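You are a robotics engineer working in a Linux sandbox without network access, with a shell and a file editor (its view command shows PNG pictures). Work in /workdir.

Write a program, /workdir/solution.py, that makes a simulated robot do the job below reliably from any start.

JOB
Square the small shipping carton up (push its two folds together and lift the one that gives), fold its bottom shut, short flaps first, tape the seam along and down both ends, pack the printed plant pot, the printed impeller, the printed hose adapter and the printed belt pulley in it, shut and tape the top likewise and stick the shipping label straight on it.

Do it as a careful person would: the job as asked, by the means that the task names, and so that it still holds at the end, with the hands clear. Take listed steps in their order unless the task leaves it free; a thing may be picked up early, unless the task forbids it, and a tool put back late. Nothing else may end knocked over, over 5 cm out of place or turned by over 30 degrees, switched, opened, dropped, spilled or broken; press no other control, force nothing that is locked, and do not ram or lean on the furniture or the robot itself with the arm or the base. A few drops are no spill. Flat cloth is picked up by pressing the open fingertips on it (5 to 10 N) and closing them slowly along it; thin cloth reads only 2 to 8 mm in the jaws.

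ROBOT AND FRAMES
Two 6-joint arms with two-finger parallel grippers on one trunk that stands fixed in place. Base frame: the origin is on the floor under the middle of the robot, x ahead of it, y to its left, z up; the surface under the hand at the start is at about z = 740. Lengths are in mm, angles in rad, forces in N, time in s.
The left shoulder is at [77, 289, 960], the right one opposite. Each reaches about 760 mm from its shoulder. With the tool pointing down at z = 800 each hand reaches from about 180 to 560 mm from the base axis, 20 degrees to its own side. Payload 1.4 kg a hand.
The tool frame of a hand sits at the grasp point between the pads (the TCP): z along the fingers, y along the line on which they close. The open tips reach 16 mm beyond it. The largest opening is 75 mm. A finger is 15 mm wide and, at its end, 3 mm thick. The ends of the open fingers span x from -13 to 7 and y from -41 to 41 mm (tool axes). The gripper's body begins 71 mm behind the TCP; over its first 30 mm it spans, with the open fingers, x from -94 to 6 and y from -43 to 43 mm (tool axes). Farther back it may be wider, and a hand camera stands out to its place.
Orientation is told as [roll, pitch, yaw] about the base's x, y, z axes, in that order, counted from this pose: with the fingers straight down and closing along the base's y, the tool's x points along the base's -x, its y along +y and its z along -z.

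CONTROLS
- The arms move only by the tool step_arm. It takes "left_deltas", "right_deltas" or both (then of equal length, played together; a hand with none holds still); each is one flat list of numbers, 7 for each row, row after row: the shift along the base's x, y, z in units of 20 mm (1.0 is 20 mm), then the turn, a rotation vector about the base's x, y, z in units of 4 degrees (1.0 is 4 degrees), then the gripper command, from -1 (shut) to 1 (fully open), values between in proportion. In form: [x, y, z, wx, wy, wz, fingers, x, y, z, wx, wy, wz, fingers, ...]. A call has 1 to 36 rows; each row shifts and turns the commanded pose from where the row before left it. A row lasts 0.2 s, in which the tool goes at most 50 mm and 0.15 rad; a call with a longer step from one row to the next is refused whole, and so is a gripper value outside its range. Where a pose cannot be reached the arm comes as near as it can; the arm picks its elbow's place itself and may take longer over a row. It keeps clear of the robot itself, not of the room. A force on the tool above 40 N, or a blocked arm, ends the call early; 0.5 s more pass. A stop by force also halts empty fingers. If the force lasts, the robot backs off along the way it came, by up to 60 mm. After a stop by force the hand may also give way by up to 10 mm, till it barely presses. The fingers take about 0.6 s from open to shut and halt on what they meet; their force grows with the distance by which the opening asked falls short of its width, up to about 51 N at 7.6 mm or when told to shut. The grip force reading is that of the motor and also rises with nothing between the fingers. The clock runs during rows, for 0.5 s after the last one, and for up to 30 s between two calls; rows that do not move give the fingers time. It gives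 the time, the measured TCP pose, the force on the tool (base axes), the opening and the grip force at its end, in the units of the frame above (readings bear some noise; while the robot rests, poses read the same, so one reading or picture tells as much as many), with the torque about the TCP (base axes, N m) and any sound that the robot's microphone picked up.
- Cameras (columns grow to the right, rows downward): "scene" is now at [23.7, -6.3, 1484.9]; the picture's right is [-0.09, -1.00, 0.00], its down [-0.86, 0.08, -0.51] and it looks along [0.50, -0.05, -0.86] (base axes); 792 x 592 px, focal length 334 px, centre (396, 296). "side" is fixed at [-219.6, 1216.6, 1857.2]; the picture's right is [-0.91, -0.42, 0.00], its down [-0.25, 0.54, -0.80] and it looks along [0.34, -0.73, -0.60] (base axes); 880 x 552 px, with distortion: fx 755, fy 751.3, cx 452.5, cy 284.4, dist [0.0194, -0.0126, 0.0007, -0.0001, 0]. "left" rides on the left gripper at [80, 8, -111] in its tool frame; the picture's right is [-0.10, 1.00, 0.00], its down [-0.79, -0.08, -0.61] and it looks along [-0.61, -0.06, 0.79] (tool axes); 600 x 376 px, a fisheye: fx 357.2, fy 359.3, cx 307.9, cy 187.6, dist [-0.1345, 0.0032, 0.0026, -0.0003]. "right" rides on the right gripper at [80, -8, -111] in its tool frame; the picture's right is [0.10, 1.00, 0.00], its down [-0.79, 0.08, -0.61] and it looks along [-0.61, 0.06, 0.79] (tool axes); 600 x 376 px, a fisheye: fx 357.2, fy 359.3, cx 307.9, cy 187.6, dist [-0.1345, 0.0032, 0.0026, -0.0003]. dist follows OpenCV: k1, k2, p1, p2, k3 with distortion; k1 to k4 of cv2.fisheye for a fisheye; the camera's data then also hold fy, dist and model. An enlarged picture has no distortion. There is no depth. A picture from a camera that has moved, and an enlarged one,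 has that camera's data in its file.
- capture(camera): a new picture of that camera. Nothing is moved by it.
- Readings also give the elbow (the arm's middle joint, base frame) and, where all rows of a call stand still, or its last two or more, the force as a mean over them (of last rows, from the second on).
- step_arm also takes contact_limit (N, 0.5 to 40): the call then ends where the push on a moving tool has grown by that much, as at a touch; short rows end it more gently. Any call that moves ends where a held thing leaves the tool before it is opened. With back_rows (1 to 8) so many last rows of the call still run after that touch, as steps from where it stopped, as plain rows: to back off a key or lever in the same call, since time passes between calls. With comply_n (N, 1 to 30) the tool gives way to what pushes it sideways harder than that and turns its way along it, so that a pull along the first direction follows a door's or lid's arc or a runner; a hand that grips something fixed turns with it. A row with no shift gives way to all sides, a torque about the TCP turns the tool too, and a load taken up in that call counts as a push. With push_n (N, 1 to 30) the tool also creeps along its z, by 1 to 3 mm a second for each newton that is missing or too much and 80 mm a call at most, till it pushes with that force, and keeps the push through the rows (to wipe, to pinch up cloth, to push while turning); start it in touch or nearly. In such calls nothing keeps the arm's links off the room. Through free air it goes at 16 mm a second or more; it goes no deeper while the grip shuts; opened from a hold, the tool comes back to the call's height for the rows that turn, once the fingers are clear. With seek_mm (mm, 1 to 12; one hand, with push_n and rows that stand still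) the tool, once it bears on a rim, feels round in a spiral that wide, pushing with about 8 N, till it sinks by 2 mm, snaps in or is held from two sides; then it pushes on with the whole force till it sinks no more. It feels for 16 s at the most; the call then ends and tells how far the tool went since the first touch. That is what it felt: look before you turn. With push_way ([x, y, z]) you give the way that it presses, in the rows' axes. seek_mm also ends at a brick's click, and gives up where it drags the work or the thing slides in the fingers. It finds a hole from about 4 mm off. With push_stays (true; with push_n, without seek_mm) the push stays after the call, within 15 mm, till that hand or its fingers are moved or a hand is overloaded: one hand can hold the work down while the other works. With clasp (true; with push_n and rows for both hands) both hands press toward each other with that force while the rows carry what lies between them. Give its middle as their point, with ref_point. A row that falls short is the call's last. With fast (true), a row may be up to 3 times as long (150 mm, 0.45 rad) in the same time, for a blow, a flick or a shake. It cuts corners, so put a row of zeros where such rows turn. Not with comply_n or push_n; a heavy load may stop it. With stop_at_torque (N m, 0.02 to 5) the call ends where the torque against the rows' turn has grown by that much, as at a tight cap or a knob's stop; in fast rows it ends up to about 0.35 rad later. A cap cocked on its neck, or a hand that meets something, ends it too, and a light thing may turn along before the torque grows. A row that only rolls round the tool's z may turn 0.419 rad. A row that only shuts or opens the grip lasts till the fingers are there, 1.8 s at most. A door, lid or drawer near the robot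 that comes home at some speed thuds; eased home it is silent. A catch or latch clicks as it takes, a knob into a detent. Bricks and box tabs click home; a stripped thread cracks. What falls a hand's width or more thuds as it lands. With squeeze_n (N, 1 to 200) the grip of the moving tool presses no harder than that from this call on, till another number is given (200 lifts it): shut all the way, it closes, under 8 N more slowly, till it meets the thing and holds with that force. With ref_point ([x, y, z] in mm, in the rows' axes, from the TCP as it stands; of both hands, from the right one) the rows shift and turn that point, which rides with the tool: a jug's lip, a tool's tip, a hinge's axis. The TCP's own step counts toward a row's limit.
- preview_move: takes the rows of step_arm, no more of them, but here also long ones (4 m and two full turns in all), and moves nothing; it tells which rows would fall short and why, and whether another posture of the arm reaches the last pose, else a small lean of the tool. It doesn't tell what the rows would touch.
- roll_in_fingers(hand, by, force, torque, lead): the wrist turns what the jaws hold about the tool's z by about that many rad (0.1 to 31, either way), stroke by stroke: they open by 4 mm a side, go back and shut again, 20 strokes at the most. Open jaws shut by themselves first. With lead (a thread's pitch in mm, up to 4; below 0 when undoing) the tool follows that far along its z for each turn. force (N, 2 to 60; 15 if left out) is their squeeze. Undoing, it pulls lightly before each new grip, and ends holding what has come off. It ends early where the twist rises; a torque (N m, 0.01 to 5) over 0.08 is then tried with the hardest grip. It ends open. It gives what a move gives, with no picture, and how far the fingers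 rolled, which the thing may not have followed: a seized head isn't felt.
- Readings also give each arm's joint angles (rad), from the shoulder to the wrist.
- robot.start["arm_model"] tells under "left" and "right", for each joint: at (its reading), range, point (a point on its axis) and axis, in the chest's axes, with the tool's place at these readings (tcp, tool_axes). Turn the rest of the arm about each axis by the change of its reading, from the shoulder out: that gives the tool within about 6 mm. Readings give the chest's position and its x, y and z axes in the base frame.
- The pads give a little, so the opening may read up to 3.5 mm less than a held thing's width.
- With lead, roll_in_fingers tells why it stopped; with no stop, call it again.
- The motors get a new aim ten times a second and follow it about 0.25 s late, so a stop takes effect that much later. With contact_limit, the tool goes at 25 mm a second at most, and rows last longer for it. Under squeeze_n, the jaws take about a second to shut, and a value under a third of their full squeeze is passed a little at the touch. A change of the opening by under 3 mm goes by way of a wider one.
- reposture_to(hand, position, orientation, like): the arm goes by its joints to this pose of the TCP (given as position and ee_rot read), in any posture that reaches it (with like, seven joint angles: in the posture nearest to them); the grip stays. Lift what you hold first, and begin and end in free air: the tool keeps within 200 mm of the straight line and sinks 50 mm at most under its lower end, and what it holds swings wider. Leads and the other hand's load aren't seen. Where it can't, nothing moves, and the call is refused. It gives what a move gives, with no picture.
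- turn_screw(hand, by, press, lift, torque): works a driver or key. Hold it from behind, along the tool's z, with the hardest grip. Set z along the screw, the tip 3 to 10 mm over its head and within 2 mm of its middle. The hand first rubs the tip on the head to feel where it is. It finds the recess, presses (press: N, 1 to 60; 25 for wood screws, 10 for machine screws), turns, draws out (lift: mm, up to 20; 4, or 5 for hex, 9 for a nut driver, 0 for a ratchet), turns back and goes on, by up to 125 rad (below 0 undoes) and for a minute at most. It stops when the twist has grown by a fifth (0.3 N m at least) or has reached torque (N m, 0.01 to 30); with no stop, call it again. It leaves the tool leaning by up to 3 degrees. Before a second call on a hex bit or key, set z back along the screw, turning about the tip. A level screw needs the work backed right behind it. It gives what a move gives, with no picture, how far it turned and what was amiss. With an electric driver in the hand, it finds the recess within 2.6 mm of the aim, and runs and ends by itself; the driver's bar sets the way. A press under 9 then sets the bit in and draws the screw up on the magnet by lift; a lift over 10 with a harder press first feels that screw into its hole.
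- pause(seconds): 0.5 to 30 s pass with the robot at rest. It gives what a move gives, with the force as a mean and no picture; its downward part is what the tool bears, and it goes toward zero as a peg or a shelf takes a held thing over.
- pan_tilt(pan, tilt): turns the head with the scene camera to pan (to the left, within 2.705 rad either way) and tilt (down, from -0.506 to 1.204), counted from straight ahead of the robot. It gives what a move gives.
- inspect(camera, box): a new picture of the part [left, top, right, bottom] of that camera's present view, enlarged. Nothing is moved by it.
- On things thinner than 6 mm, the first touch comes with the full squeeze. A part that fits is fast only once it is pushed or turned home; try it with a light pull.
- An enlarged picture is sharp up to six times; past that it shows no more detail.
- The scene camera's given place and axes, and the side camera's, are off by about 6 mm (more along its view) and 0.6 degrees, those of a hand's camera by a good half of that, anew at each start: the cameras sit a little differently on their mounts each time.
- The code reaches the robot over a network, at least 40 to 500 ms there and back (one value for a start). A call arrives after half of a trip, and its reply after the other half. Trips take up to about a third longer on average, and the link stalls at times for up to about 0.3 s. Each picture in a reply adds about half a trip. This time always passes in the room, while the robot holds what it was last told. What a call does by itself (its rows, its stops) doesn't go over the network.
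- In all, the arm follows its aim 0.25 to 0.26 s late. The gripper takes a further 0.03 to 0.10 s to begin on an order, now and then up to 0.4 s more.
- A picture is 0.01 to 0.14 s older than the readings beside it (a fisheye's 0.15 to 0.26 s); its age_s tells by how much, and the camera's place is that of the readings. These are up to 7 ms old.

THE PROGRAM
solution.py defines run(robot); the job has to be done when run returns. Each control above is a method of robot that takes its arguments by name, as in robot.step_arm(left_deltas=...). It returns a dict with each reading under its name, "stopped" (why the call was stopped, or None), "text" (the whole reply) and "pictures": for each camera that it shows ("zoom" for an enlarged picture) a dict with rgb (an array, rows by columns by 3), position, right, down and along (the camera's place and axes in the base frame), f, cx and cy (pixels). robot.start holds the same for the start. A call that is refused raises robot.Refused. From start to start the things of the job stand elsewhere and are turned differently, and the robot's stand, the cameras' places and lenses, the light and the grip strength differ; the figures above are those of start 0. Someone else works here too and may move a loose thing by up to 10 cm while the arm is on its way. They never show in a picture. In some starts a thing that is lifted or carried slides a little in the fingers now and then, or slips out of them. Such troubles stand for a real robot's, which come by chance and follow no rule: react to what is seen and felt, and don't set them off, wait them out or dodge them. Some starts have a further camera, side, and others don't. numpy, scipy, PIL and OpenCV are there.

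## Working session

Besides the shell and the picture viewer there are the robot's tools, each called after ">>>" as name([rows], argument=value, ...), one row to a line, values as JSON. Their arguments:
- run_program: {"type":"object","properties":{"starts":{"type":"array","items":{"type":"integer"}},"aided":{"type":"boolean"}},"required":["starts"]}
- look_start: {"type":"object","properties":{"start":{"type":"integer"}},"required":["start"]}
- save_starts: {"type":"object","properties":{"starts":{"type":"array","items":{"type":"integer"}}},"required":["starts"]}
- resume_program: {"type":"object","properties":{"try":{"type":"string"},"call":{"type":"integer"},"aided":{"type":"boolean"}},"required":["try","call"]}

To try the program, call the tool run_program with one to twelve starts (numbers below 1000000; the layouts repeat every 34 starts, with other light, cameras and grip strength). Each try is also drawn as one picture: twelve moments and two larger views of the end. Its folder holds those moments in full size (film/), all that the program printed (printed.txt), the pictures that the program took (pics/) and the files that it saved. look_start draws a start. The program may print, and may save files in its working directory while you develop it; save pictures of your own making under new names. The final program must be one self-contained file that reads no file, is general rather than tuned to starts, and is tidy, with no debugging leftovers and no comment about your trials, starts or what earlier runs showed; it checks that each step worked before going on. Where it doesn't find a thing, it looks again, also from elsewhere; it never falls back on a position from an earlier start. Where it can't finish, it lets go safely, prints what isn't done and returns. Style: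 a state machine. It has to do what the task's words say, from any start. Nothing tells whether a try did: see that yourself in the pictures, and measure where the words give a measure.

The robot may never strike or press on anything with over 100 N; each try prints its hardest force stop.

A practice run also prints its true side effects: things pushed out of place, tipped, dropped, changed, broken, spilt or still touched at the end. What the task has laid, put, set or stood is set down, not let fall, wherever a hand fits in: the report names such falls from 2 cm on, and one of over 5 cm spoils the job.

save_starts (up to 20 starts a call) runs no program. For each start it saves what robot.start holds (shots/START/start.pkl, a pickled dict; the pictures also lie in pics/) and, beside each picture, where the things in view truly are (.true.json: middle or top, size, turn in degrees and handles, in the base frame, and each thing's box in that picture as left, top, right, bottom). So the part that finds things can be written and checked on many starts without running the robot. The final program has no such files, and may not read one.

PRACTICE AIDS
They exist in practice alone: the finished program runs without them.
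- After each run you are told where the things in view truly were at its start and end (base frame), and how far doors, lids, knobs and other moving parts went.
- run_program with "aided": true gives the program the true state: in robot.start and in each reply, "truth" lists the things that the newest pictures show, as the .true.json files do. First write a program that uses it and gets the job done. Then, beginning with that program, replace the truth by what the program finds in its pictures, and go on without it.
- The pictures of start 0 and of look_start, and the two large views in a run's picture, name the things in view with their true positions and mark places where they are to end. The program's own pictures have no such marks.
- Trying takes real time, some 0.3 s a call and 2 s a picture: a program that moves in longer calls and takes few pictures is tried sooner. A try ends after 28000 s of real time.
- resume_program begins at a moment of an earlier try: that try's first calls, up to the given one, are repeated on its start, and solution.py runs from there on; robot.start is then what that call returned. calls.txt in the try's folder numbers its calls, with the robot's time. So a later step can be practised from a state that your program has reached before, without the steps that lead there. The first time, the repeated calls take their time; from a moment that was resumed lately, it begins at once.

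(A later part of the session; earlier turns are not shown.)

```bash
cd /workdir; ./lg 097 | sed 's/ w[0-9][0-9.]*//g' | cut -c1-150 | head -50; ls runs/097*/pics | grep png | tr '\n' ' '; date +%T
```

```text
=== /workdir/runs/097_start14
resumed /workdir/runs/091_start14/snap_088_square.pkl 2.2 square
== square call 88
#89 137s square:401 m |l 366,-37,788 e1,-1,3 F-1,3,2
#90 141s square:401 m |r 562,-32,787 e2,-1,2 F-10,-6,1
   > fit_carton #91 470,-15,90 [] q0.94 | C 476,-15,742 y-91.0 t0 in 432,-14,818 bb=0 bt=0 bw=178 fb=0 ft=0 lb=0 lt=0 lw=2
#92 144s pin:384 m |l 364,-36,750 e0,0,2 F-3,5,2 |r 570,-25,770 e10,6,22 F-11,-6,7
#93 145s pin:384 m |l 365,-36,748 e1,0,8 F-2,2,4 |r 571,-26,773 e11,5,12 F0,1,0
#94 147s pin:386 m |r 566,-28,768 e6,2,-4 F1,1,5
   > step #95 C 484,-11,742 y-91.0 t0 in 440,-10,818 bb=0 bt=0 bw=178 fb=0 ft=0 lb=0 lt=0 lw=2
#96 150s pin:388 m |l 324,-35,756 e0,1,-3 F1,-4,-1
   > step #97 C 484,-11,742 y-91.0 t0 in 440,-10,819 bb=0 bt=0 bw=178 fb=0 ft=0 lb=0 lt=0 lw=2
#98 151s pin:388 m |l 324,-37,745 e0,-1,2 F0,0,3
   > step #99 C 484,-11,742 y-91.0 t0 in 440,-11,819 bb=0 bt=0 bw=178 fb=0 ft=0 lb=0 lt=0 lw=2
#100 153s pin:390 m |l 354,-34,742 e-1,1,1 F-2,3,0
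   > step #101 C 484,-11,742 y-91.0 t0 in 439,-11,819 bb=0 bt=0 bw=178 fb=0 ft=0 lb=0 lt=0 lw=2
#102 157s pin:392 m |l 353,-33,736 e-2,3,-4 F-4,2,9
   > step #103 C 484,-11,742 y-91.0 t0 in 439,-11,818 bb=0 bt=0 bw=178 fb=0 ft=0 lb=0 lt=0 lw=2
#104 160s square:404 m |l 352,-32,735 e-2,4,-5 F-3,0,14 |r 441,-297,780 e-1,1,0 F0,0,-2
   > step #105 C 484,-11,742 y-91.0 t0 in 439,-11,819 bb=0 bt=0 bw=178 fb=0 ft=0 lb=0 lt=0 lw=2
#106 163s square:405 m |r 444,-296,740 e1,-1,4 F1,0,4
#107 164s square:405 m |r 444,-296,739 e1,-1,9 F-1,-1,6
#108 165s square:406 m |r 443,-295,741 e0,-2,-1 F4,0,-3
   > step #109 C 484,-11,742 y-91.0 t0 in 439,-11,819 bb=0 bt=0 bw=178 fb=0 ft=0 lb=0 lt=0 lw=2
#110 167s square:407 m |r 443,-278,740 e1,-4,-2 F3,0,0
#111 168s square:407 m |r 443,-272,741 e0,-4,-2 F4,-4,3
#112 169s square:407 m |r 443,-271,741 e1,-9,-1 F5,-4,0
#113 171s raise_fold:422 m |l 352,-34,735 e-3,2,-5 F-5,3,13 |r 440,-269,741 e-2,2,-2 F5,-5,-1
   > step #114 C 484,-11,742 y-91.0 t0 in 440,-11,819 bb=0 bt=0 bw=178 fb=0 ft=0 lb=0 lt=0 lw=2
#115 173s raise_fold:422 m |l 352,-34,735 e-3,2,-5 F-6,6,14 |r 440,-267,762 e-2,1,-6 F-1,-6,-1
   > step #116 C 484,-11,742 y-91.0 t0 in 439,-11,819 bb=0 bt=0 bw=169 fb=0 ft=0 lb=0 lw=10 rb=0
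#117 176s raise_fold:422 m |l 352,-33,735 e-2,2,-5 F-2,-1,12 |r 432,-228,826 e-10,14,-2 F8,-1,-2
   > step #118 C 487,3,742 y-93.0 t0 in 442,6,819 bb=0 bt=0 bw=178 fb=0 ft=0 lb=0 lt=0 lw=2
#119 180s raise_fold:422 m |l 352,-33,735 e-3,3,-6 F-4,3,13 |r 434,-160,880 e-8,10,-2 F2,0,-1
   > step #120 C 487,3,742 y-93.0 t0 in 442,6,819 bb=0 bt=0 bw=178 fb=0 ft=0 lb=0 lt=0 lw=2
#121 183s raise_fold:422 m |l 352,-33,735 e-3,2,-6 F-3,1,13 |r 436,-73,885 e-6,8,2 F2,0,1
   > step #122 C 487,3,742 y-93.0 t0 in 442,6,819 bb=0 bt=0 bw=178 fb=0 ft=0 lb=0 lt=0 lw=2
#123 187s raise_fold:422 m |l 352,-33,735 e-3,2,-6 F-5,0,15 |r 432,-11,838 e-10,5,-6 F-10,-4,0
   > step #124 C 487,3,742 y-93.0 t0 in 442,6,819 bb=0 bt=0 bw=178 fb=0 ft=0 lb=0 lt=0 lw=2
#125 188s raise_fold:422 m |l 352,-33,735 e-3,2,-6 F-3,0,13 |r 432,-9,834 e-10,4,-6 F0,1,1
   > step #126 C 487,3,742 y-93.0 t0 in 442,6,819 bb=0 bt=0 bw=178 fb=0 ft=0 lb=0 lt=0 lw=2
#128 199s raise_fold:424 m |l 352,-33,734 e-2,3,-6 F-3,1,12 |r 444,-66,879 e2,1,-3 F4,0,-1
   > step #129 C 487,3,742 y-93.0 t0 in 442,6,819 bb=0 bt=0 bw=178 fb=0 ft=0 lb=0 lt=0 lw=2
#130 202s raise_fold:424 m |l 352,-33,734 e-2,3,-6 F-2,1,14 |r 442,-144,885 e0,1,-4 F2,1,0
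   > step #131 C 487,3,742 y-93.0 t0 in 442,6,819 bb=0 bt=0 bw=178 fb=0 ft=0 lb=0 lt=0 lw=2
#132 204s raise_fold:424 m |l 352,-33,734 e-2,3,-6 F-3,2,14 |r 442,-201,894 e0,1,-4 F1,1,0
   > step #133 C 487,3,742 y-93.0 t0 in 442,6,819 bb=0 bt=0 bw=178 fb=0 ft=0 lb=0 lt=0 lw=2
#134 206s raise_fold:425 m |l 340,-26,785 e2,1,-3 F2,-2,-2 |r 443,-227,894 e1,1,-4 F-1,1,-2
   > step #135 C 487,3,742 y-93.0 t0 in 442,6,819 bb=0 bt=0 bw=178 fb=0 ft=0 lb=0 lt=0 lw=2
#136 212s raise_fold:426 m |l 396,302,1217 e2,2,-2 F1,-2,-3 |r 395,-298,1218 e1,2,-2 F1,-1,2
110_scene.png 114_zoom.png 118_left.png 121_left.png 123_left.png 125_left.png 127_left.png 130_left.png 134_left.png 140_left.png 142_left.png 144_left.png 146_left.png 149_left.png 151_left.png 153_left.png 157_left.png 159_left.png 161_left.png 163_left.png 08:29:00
```

```bash
cd /workdir && wc -l src/*.py && cat mk && cat src/60_job.py
```

```text
   155 src/00_geometry.py
   137 src/10_things.py
   392 src/20_vision.py
   328 src/30_arms.py
   198 src/40_poses.py
   193 src/50_plan.py
   885 src/60_job.py
  2288 total
#!/bin/bash
# mk [stop_state] [patch code]   dev build;   mk final   plain build
cd /workdir
if [ "$1" = final ]; then cat src/*.py > solution.py; else
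(cat src/*.py; echo; echo "_STOP='$1'"; echo "_PATCH='''$2 '''"; echo "_JOBLINE=$(grep -n '    def run(self)' src/60_job.py | cut -d: -f1)"; cat dev/harness.py) > solution.py; fi
python3 -m py_compile solution.py && python3 -m pyflakes solution.py 2>/dev/null | grep -v '_R\b' | head; date +%T
# ---------------------------------------------------------------- the job

STEPS = ("square the carton up", "fold its bottom shut", "tape its bottom", "pack the parts", "fold its top shut", "tape its top",
         "put the tape gun back", "stick the label on")
MOST_VISITS = {"make_room": 8, "align": 10, "stand_up": 10, "turn_over": 10, "pack": 14, "recover": 16}          # 5 for any other state

CLASP = 5.5                             # the force with which the hands hold the carton between them

Carried = namedtuple("Carried", "hand part spot tilt")


def together(aims_of, values):
    """Lists of aims for both hands, one for each value."""
    return {hand: [aims_of(hand, value) for value in values] for hand in HANDS}


class Job:
    """The state machine. A state does one step and returns the name of the next one."""

    def __init__(self, robot):
        self.arms = Arms(robot)
        self.eyes = Eyes(robot, self.arms)
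        self.scene = Scene()
        self.plan = self.gun_home = None
        self.state = self.retry = "survey"
        self.visits = Counter()
        self.undone = list(STEPS)
        self.top = UPSIDE_DOWN          # the height of the face that is being shut
        self.hold = None                # how the left hand holds the long flaps down
        self.grip = None                # how the right hand holds the gun
        self.carried = None             # the part that a hand holds
        self.skew = None                # how the left hand holds the label
        self.fallen_in = None           # a part that left the hand over the carton
        self.packed = []

    def run(self):
        while self.state != "done":
            self.step()
        print("Not done: " + "; ".join(self.undone) if self.undone else "The job is done.")

    def step(self):
        """Runs one state. After trouble the job recovers and goes on at self.retry, by default that same state."""
        state = self.state
        self.visits[state, self.top] += 1
        if self.visits[state, self.top] > MOST_VISITS.get(state, 5):
            state = "give_up"
        if state != "recover":
            self.retry = state
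        try:
            self.state = getattr(self, state)()
        except Trouble as trouble:
            print(f"{state}: {trouble}")
            self.state = "recover"

    def finished(self, step):
        self.undone = [other for other in self.undone if other != step]

    # ------------------------------------------------------------ when something goes wrong

    def recover(self):
        self.let_go()
        for part in PARTS if self.plan else ():
            if part not in self.scene.parts and part not in self.packed:
                self.look_for_lost(part)
        return self.retry

    def give_up(self):
        """Leaves the hands free and the gun where it was found."""
        self.hold = None
        for tidy_up in (self.let_go, self.return_label, self.let_go) + (self.return_gun, self.let_go) * 2 * bool(self.gun_home):
            with suppress(Trouble):
                tidy_up()
        return "done"

    def return_label(self):
        if self.skew is not None:
            over = label_aim(Spot(*self.scene.feeder.at(20)[:2], self.scene.feeder.yaw), LABEL_HEIGHT + 20, self.skew, 35)
            self.travel(left=over.shifted(70 * Z))
            self.arms.move(8, left=over)
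            self.skew = self.arms.burden["left"] = None

    def let_go(self):
        """Draws the hands back, puts down what they still hold and brings them to rest."""
        arms = self.arms
        arms.pause(1.5)
        if self.grip and arms.width("right") < 10:
            self.grip = arms.burden["right"] = None
        if self.carried and arms.width(self.carried.hand) < 10:
            self.fallen_in = self.carried.part if self.over_carton(arms.pose(self.carried.hand).tip, 10) else None
            arms.burden[self.carried.hand] = self.carried = None
        if self.skew is not None and arms.width("left") < .12:
            self.skew = arms.burden["left"] = None
        hands = ("right",) if self.hold else HANDS
        if self.hold:
            arms.move(8, left=self.hold)
        for hand in hands:
            with suppress(Trouble):
                self.draw_back(hand)
        for hand in hands:
            with suppress(Trouble):
                if not arms.burden[hand]:
                    self.rest(hand)
        if self.grip:
            self.lay_gun(self.plan.parking)
        if self.carried:
            self.stand_part(self.carried.spot)
        for hand in hands:
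            self.rest(hand)
            arms.resync(hand)

    def draw_back(self, hand):
        """Frees the fingers of a sheet that they pinch, or lifts the hand off the work and out of the carton."""
        arms, here = self.arms, self.arms.pose(hand)
        if norm(here.position - rest_aim(hand).position) < 40:
            return
        if not arms.burden[hand] and arms.opening[hand] == SHUT and .12 < arms.width(hand) < 6:
            arms.move(8, **{hand: here})
            arms.fingers(hand, 22)
            arms.move(15, **{hand: here.back(70)})
        else:
            rim = TABLE + self.scene.carton_size[1][2] if self.over_carton(here.tip, -5) else TABLE
            arms.move(12, **{hand: [here.back(10), here.back(10).shifted(max(45, rim + 35 - here.tip[2]) * Z)]})

    def look_for_lost(self, part):
        """A part that has left the hand is on the table, or in the carton if it was over that."""
        try:
            self.look_for_part(part)
        except Trouble:
            if part != self.fallen_in:
                raise
        if self.retry == "pack" and (part not in self.scene.parts or self.over_carton(self.scene.parts[part].origin, 20)):
            self.scene.parts.pop(part, None)
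            self.packed.append(part)

    def over_carton(self, point, margin):
        carton = self.scene.carton
        return carton is not None and (np.abs((point - carton.origin) @ carton.axes)[:2] < vec(END, FLANK) + margin).all()

    # ------------------------------------------------------------ moving and looking

    def travel(self, without=None, speed=36, **goals):
        if clearance(Sweep(goals.items()).spheres, self.scene.fixed_boxes()) < -6:
            raise Trouble("something stands where the hand is to go")
        table = [table_box(self.scene.bench)] if self.scene.bench else []
        self.arms.travel(self.scene.boxes(without) + table, speed, **goals)

    def rest(self, *hands):
        self.travel(**{hand: rest_aim(hand) for hand in hands})

    def search(self, what, finder):
        """Looks for a thing from straight ahead, then with the head turned, then from the resting hands."""
        found = finder(self.eyes.overview())
        for pan in () if found else (-.45, .45, 0):
            view = self.eyes.view(self.eyes.picture(pan, 1.05))
            found = found or finder(view)
        for hand in HANDS:
            if not found and not self.arms.burden[hand] and self.arms.pose(hand).position[2] > 1150:
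                found = finder(self.eyes.from_hand(hand))
        if not found:
            raise Trouble(f"the {what} was not found")
        return found

    def look_for_gun(self):
        rough = self.search("tape gun", lambda view: find_gun(view, self.scene.bench))
        self.scene.gun = find_gun(self.eyes.close_up(rough.at(0, 0, 30), 260), self.scene.bench) or rough

    def without_gun(self, view):
        """Strikes the gun out of a view, since it has the colours of the carton and of a part."""
        view.hide([box.corners() for box in gun_boxes(self.scene.gun)] if self.scene.gun else [])
        return view

    def look_for_part(self, part, view=None):
        def finder(view):
            return find_part(self.without_gun(view), part, self.scene.bench)

        self.scene.parts[part] = view and finder(view) or self.search(part.name, finder)

    def look_for_label(self):
        bench = self.scene.bench
        label = find_label(self.eyes.close_up(bench.at(270, 150, 60), 330), bench) or self.search("label", lambda view: find_label(view, bench))
        self.scene.feeder = Spot(*label.at(-LABEL_AHEAD)[:2], label.yaw)
        return label

    def carton_view(self, height=80):
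        """A close-up of the carton, with other things of its colours struck out."""
        view = self.eyes.close_up(self.scene.carton.at(0, 0, height), 320)
        view.hide(board_pictures(self.scene.board, 16) if self.scene.board else [])
        return self.without_gun(view)

    def look_at_carton(self, shape, *extra, least=.75):
        """Updates the carton's spot and gives the shape's extra values."""
        view = self.carton_view()
        spot, values, quality = fit_carton(view, self.scene.carton, shape, extra)
        if quality < .88 or spot.off(self.scene.carton)[0] > 20:
            spot, values, quality = max((spot, values, quality), fit_carton(view, self.scene.carton, shape, extra, 100), key=lambda fit: fit[2])
        if quality < least:
            raise Trouble("the carton does not look as it should")
        self.scene.carton = spot
        return values

    # ------------------------------------------------------------ getting ready

    def survey(self):
        scene = self.scene
        self.travel(**{hand: rest_aim(hand).opened(SHUT) for hand in HANDS})
        view = self.eyes.calibrate()
        scene.bench = find_bench(view) or self.search("table", find_bench)
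        scene.carton = find_flat(view, scene.bench) or self.search("carton", lambda other: find_flat(other, scene.bench))
        self.look_for_gun()
        self.look_for_label()
        for part in PARTS:
            self.look_for_part(part, view)
        view.hide([scene.carton.put(corners(FLAT_LOW, FLAT_HIGH))])
        scene.board = find_board(view, scene.bench)
        self.plan = Plan(scene)
        return "make_room"

    def make_room(self):
        """Sets aside the parts that stand where the work is to be done."""
        for part in PARTS:
            self.set_aside(part)
        return "fetch_gun"

    def set_aside(self, part):
        """Moves a part to a better spot, if it needs one."""
        hand, spot = self.plan.better_spot(part)
        if spot:
            self.pick(hand, part, TILTS)
            self.stand_part(spot)
            self.rest(hand)

    def stand_part(self, spot):
        """Stands the part that is carried on the table."""
        hand, part, _, tilt = self.carried
        way, _, _ = best_grasp(hand, part, spot, (tilt,), self.scene.boxes())
        self.travel(**{hand: part_aim(part, spot, way, tilt, 60)})
        self.set_down(hand, part_aim(part, spot, way, tilt, 10))
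        self.scene.parts[part] = spot
        self.arms.move(**{hand: part_aim(part, spot, way, tilt, 75)})

    def reach_round(self, hand, aim_of, spot, refine, thing):
        """Brings the open fingers round a thing, by the hand's camera and by the feel of the table.

        aim_of(spot) is the grip on it. Gives that grip as it turned out, or None where the thing is not at the spot.
        """
        arms = self.arms
        self.travel(**{hand: aim_of(spot).shifted(66 * Z)})
        seen = refine(self.eyes.from_hand(hand), spot, None)
        if seen and 15 < seen.off(spot)[0] < 45:
            spot = seen
            self.travel(thing, **{hand: aim_of(spot).shifted(66 * Z)})
            seen = refine(self.eyes.from_hand(hand), spot, None)
        if not seen or seen.off(spot)[0] > 15:
            return None
        spot = Spot(*(spot.origin + .6 * (seen.origin - spot.origin - arms.beyond(hand, arms.aim[hand])))[:2], spot.yaw)
        height = 14
        for _ in range(2):              # a touch well above the table may be a finger that has landed on the thing
            grip = aim_of(spot)
            low = grip.shifted((TABLE + height + 12 - grip.tip[2]) * Z)
            arms.move(12, **{hand: [low.shifted(22 * Z), low]})
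            height += 12 - arms.touch(height + 40, **{hand: (low, -Z)})[hand] - 7 * abs(grip.axes[2, 0])
            arms.move(**{hand: grip.shifted((height + 5) * Z)})
            spot = seen = refine(self.eyes.from_hand(hand), seen, height)
            if not seen or norm(aim_of(seen).tip - grip.tip) > 25:
                arms.move(15, **{hand: low.shifted(50 * Z)})
                return None
            if height < 10:
                break
        grip = aim_of(seen).shifted((height + 3) * Z)
        arms.move(8, **{hand: grip})
        arms.settle(hand)
        return grip

    def pick(self, hand, part, tilts):
        """Picks a part up, with the tool leaning by one of the tilts."""
        arms, scene, spot = self.arms, self.scene, self.scene.parts[part]
        way, tilt, _ = best_grasp(hand, part, spot, tilts, scene.boxes(part))
        try:
            grip = self.reach_round(hand, lambda at: part_aim(part, at, way, tilt, opening=WIDE), spot,
                                    lambda view, at, height: refine_part(view, part, at, height), part)
        finally:
            del scene.parts[part]
        if not grip:
            raise Trouble(f"the {part.name} was not under the hand")
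        self.carried, arms.burden[hand] = Carried(hand, part, spot, tilt), part_burden(part, tilt)
        arms.fingers(hand, SHUT, 22)
        arms.move(15, **{hand: grip.shifted(70 * Z).opened(SHUT)})
        self.check_carried()

    def check_carried(self):
        if self.arms.width(self.carried.hand) < 10:
            raise Trouble(f"the {self.carried.part.name} is not in the hand")

    def set_down(self, hand, aim):
        """Lowers a part from just above till it stands, and lets go."""
        arms = self.arms
        arms.move(12, **{hand: aim.shifted(8 * Z)})
        depth = arms.touch(**{hand: (aim, -Z)})[hand]
        arms.move(**{hand: aim.shifted((1 - depth) * Z)})
        self.check_carried()
        self.carried = arms.burden[hand] = None
        arms.fingers(hand, min(WIDE, arms.width(hand) + 12))

    def fetch_gun(self):
        """Lays the gun down near by, turned so that it can be taken up the way in which it works."""
        self.look_for_gun()
        self.carry_gun(self.plan.parking)
        return "align"

    def carry_gun(self, spot):
        self.take_gun(best_gun_grip([self.scene.gun, spot], self.scene.boxes("gun")))
        self.lay_gun(spot)
< truncated lines 328-609 >
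....5, 7, 10)))
            force, at = push.loads[0]
            return push if hand == "right" else pinch.pushing(-(force @ carton.across) * carton.across, at).pushing(-5 * Z, carton.at(30))

        self.travel(right=near_flap_aim(carton, top, 0, 40))
        self.fold_near_flap(folding, carton, far)
        most = next((angle for angle in (76, 70, 64) if Sweep([("left", pinch_aim(carton, top, angle))]).cost([]) < 150), 58)
        self.retry = "refold_long_flaps"
        arms.move(8, 4, left=[pinch_aim(carton, top, angle, 0, 5) for angle in steps(0, most, 13)])
        arms.pause(4)
        free = most - 31
        arms.move(8, 4, left=[pinch_aim(carton, top, most - 16, 0, 3), pinch_aim(carton, top, free)])
        arms.fingers("left", 22)
        arms.move(15, left=pinch_aim(carton, top, free).back(75))
        return self.hold_long_flaps(free - 8)

    def fold_near_flap(self, folding, carton, far):
        """Where a short flap that has risen again is in the near flap's way, the carton goes back to have that folded."""
        arms = self.arms
        for angles in (range(0, 51, 10), range(60, 91, 10)):
            arms.move(8, 4, **together(folding, angles))
            if norm(arms.beyond("right", arms.aim["right"])) > 21:
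                self.retry = "crease_short_flaps"
                arms.move(12, left=pinch_aim(carton, self.top, far), right=arms.pose("right").back(50))
                self.rest("right")
                self.draw_carton(carton, self.plan.square_on.turned(5, self.plan.square_on.origin), far)
                raise Trouble("the near flap did not go down")

    def hold_long_flaps(self, far):
        """Presses the far flap down from an angle; the left fingers then span the seam, and relieve the right hand."""
        arms, carton, top = self.arms, self.scene.carton, self.top
        self.scene.carton_size = (vec(-END, -FLANK, 0), vec(END, FLANK, top + 60))
        over = straddle_aim(carton, top, far, 8)
        self.travel(left=over.shifted(45 * Z))
        arms.move(12, left=over)
        arms.move(6, left=[straddle_aim(carton, top, angle, 0, np.interp(angle, (far, 90), (1, 7))) for angle in steps(far, 90, 9)])
        off = near_flap_aim(carton, top, 90)
        arms.move(8, left=straddle_aim(carton, top).pushing(-20 * Z), right=off.shifted(4 * Z))
        if not -16 < arms.beyond("left", arms.aim["left"])[2] < 14:
            raise Trouble("the long flaps did not go down")
        arms.move(right=off.shifted(12 * Z).back(60))
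        self.scene.carton_size, self.hold = (vec(-END, -FLANK, 0), vec(END, FLANK, top)), arms.aim["left"]
        self.rest("right")
        self.finished("fold its bottom shut" if top == UPSIDE_DOWN else "fold its top shut")
        return "tape"

    def refold_long_flaps(self):
        """Presses the long flaps down again after the hands have had to let go of them."""
        far, = self.look_at_carton(lambda angle: standing_shape(self.top, (90, 90, 70, angle)), 60)
        if far < 28:
            return "fold_long_flaps"
        self.scene.carton_size = (vec(-END, -FLANK, 0), vec(END, FLANK, self.top + 60))
        self.travel(right=near_flap_aim(self.scene.carton, self.top, 20, 40))
        self.arms.move(8, 4, right=[near_flap_aim(self.scene.carton, self.top, angle, 0, angle / 18) for angle in range(20, 91, 10)])
        return self.hold_long_flaps(min(far, 70) - 8)

    def look_at_shut_carton(self):
        self.look_at_carton(lambda: standing_shape(self.top))
        return self.scene.carton

    def tape(self):
        """Rolls the tape up the right end, along the seam and down the left end. If it snaps on the way, a second strip follows."""
        arms, top = self.arms, self.top
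        carton = self.look_at_shut_carton()
        t, hold = carton.along, self.hold
        self.look_for_gun()
        self.take_gun(REVERSED_GRIP)
        grip = self.grip

        def roller(along, up, pitch, force=0 * Z):
            return roller_aim(carton, grip, along, top + up, pitch, force)

        def press(force, stages, pull=0, **left):
            """Rolls from stage to stage, and takes the place where the roller bears at each as its true one."""
            nonlocal grip
            for stage in stages:
                for _ in range(2):
                    aim = roller(*stage, force + pull)
                    arms.move(6, 4, right=aim, **left)
                    error = arms.beyond("right", aim, aim.loads[0][1]) @ unit(force) * unit(force)
                    grip = grip._replace(position=grip.position + error @ aim.axes @ grip.axes.T)
                    if norm(error) < 6:
                        break
                if norm(error) > 14:
                    raise Trouble("the roller did not bear on the carton")

        self.travel(speed=26, right=roller(-160, -56, -15))
        arms.pause(.5)
        grip = refine_grip(self.eyes.close_up(carton.at(-170, 0, top + 20), 220), arms.pose("right"), grip) or grip
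        arms.move(8, right=roller(-135, -56, -15))
        arms.sounds.clear()
        press(9 * t, [(-125, -56, -15), (-125, -21, -15)], left=hold.pushing(-2 * t))
        arms.move(6, right=roller(-135, -21, -15), left=hold)
        arms.move(8, right=[roller(-135, 19, -15), roller(-104, 19, -15)])
        press(-12 * Z, [(-104, 12, -15), (-41, 12, -15)])
        if not arms.heard("rip"):
            raise Trouble("no tape came off the roll")
        self.hold, self.retry = None, "refold_long_flaps"
        arms.move(10, left=[hold.free(), hold.free().shifted(68 * Z + 40 * t)])
        self.rest("left")
        press(-12 * Z, [(25, 12, 5), (65, 12, 28), (99, 12, 48)])
        pitch = 48 + top / 10
        arms.move(8, right=[roller(99, 12, 48), roller(101, 28, 50), roller(138, 24, 55), roller(140, -15, pitch)])
        self.travel(left=steady_aim(carton, top + 12).back(30))
        depth = arms.touch(left=(steady_aim(carton, top + 3), -Z))["left"]
        steady = steady_aim(carton, top + 3 - depth, 18)
        arms.bear("left", steady)
        press(-8 * t, [(125, -15, pitch), (125, -58, pitch - 5)], -2 * Z)
        self.retry = "refold_long_flaps" if arms.heard("snap") else "check_tape"
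        arms.move(6, right=roller(141, -50, pitch - 5))
        arms.move(12, left=[steady.free(), steady.shifted(12 * Z).back(40)])
        self.rest("left")
        arms.resync("left")
        arms.move(10, right=[roller(150, -20, 50), roller(160, 60, 35)])
        self.lay_gun(self.plan.parking)
        self.rest("right")
        return self.retry

    def check_tape(self):
        self.retry = "refold_long_flaps"
        carton = self.look_at_shut_carton()
        if taped_share(self.carton_view(), carton, self.top) < .8:
            raise Trouble("the tape does not cover the seam")
        self.finished("tape its bottom" if self.top == UPSIDE_DOWN else "tape its top")
        return "turn_over" if self.top == UPSIDE_DOWN else "return_gun"

    def turn_over(self):
        """Brings the carton round to where both hands can take it, and turns it by quarters till it is open at the top."""
        scene, goal = self.scene, self.plan.square_on
        scene.carton, name = find_posture(self.carton_view(), scene.carton, 168, 168)
        low, high, quarter = POSTURES[name]
        scene.carton_size, shape = (low, high), [corners(low, high)]
        self.look_at_carton(lambda: shape)
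        if name == "open":
            self.top = UPRIGHT
            return "spread_long_flaps"
        if scene.carton.off(goal)[0] > 40 or scene.carton.off(goal)[1] > 12:
            self.slide(goal, slide_aim, high[2], shape)
        else:
            self.carry_carton(quarter, shape)
            self.unclasp()
        return "turn_over"

    # ------------------------------------------------------------ packing

    def spread(self, long, short):
        """Folds the long or the short top flaps outward; the short ones stand at an angle to begin with."""
        arms = self.arms
        shape, _, _ = self.face_open_carton(short)
        carton = self.scene.carton

        def spreading(hand, stage):
            return spread_aim(hand, carton, long, *stage)

        self.travel(**{hand: spreading(hand, (0, 22, 0, 120)) for hand in HANDS})
        self.check_carton(shape)
        arms.move(12, **together(spreading, [(0, 22)]))
        arms.move(8, **together(spreading, [(angle, 0, (1.5 if long else 1) * (.8 + angle / 12)) for angle in (0, 12, 24, 33 if long else 36)]))
        arms.pause(4)
        arms.move(12, **together(spreading, [(20,), (5,), (0, 10, 0, 120)]))
        self.scene.carton_size = (vec(-END - 20, -FLANK - 12, 0), vec(END + 20, FLANK + 12, UPRIGHT + FLAP))
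        self.rest(*HANDS)

    def spread_long_flaps(self):
        """Long flaps that lean inward would catch the short ones."""
        self.spread(True, -SPREAD if self.packed else 0)
        return "pack" if self.packed else "spread_short_flaps"

    def spread_short_flaps(self):
        """This lets the hands in."""
        self.spread(False, 0)
        return "pack"

    def pack(self):
        """Stands the next part on the carton's floor."""
        arms, part = self.arms, next((part for part in PARTS if part not in self.packed), None)
        if not part:
            self.finished("pack the parts")
            return "crease_short_flaps"
        hand, slot = part.hand, SLOTS[part]
        shape, near, far = self.face_open_carton(-SPREAD)
        carton = self.scene.carton
        if best_grasp(hand, part, self.scene.parts[part], (slot.tilt,), self.scene.boxes(part))[2] > 500:
            self.set_aside(part)
        self.pick(hand, part, (slot.tilt,))
        middle = FLAP * (sin(near) - sin(far)) / 2
        way_in = [slot_aim(part, carton, slot.entry, middle, height) for height in (200, 120, 75)]
        self.travel(speed=28, **{hand: way_in[0]})
        arms.settle(hand)
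        self.check_carton(shape)
        self.check_carried()
        arms.move(12, **{hand: way_in[1:] + [slot_aim(part, carton, slot.entry, 0, slot.height + 8), slot_aim(part, carton, slot.along, slot.across, slot.height)]})
        self.set_down(hand, slot_aim(part, carton, slot.along, slot.across, 10))
        self.packed.append(part)
        clear = [slot_aim(part, carton, slot.along, .85 * slot.across, 42), slot_aim(part, carton, slot.entry, .3 * slot.across, 66)]
        arms.move(15, **{hand: clear + way_in[::-1]})
        self.rest(hand)
        return "pack"

    # ------------------------------------------------------------ finishing

    def return_gun(self):
        self.look_for_gun()
        distance, angle = self.scene.gun.off(self.gun_home or self.scene.gun)
        if distance < 22 and angle < 14:
            self.finished("put the tape gun back")
            return "fetch_label"
        self.carry_gun(self.gun_home)
        return "return_gun"

    def fetch_label(self):
        """Pinches the label's free end and peels it off its feeder."""
        arms, label = self.arms, self.look_for_label()
        skew, tilt = best_label_grip(label, self.scene.boxes("feeder"))
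        for depth in (16, 23, 30):
            grip = label_aim(label, LABEL_HEIGHT, skew, tilt, depth)
            self.travel(left=grip.back(depth + 28).opened(36))
            arms.settle("left")
            arms.move(8, left=arms.aim["left"].shifted((depth + 28) * grip.axes[:, 2]))
            if arms.fingers("left", SHUT) > .15:
                break
            arms.fingers("left", 36)
            arms.move(10, left=grip.back(depth + 28))
        else:
            raise Trouble("the label was not gripped")
        arms.move(6, left=[grip.shifted(back * label.along + up * Z) for back, up in ((18, 8), (60, 32), (85, 85))])
        self.skew, self.retry, arms.burden["left"] = skew, "stick_label", label_burden(skew)
        arms.move(12, left=grip.shifted(85 * label.along + 130 * Z))
        return "stick_label"

    def stick_label(self):
        """Checks how the label hangs, lays it on the carton, and presses it on from its far end as the left hand lets go."""
        if self.skew is None:
            return "fetch_label"
        arms, carton, skew = self.arms, self.look_at_shut_carton(), self.skew

        def holding(spot, height, back=0, tilt=35):
            return label_aim(Spot(*spot.at(back)[:2], spot.yaw), UPRIGHT + height, skew, tilt)

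        shown = Spot(*self.eyes.camera.on_level(self.eyes.camera.pixels(carton.at(0, 0, UPRIGHT)), TABLE + UPRIGHT + 65)[:2], carton.yaw)
        self.travel(speed=22, left=holding(shown, 85, 0, 5))
        self.check_carton(standing_shape(UPRIGHT))
        seen = refine_label(self.eyes.close_up(carton.at(0, 0, UPRIGHT), 170), carton, shown, 86, 5)
        if not seen:
            raise Trouble("the label is not in the hand")
        goal = label_goal(carton)
        askew = wrap(seen.yaw - shown.yaw)
        held = Spot(*(goal.origin + shown.origin - seen.origin)[:2], goal.yaw).turned(np.clip(askew, -1.5, 1.5) - askew, goal.origin)
        arms.move(10, 4, left=[holding(held, 110, 0, 20), holding(held, 100)])
        arms.move(5, left=holding(held, 19))
        self.skew, arms.burden["left"], self.retry = None, None, "smooth_label"
        label = self.look_at_label() or goal
        with suppress(Trouble):
            self.travel(right=smoothing_aim(label, -38, UPRIGHT + 40))
            self.smooth(label, -38, 8)
        arms.fingers("left", 8)
        arms.move(4, left=[holding(held, *stage) for stage in ((21, 12), (33, 22, 40), (48, 32, 45), (68, 42, 50), (103, 50, 55))])
        self.rest("left")
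        arms.move(10, right=[arms.aim["right"].free(), arms.aim["right"].free().shifted(35 * Z)])
        return "smooth_label"

    def look_at_label(self):
        carton = self.scene.carton
        return refine_label(self.eyes.close_up(carton.at(0, 0, UPRIGHT), 170), carton, label_goal(carton))

    def smooth_label(self):
        arms = self.arms
        self.rest("right")
        self.look_at_carton(lambda: standing_shape(UPRIGHT), least=.6)
        label = self.look_at_label()
        if not label:
            raise Trouble("the label is not on the carton")
        self.travel(right=smoothing_aim(label, 0, UPRIGHT + 35))
        for along in (0, 38):
            arms.move(10, right=smoothing_aim(label, along, UPRIGHT + 30))
            self.smooth(label, along, 7)
            arms.move(10, right=[arms.aim["right"].free(), arms.aim["right"].free().shifted(35 * Z)])
        self.rest("right")
        label = self.look_at_label()
        if not label:
            raise Trouble("the label did not stay on the carton")
        if label.off(self.scene.carton)[1] < 8:
            self.finished("stick the label on")
        return "done"

    def smooth(self, label, along, force):
        height = UPRIGHT + 4 - self.arms.touch(right=(smoothing_aim(label, along, UPRIGHT + 4), -Z))["right"]
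        self.arms.move(8, right=smoothing_aim(label, along, height, force))


def run(robot):
    Job(robot).run()
```

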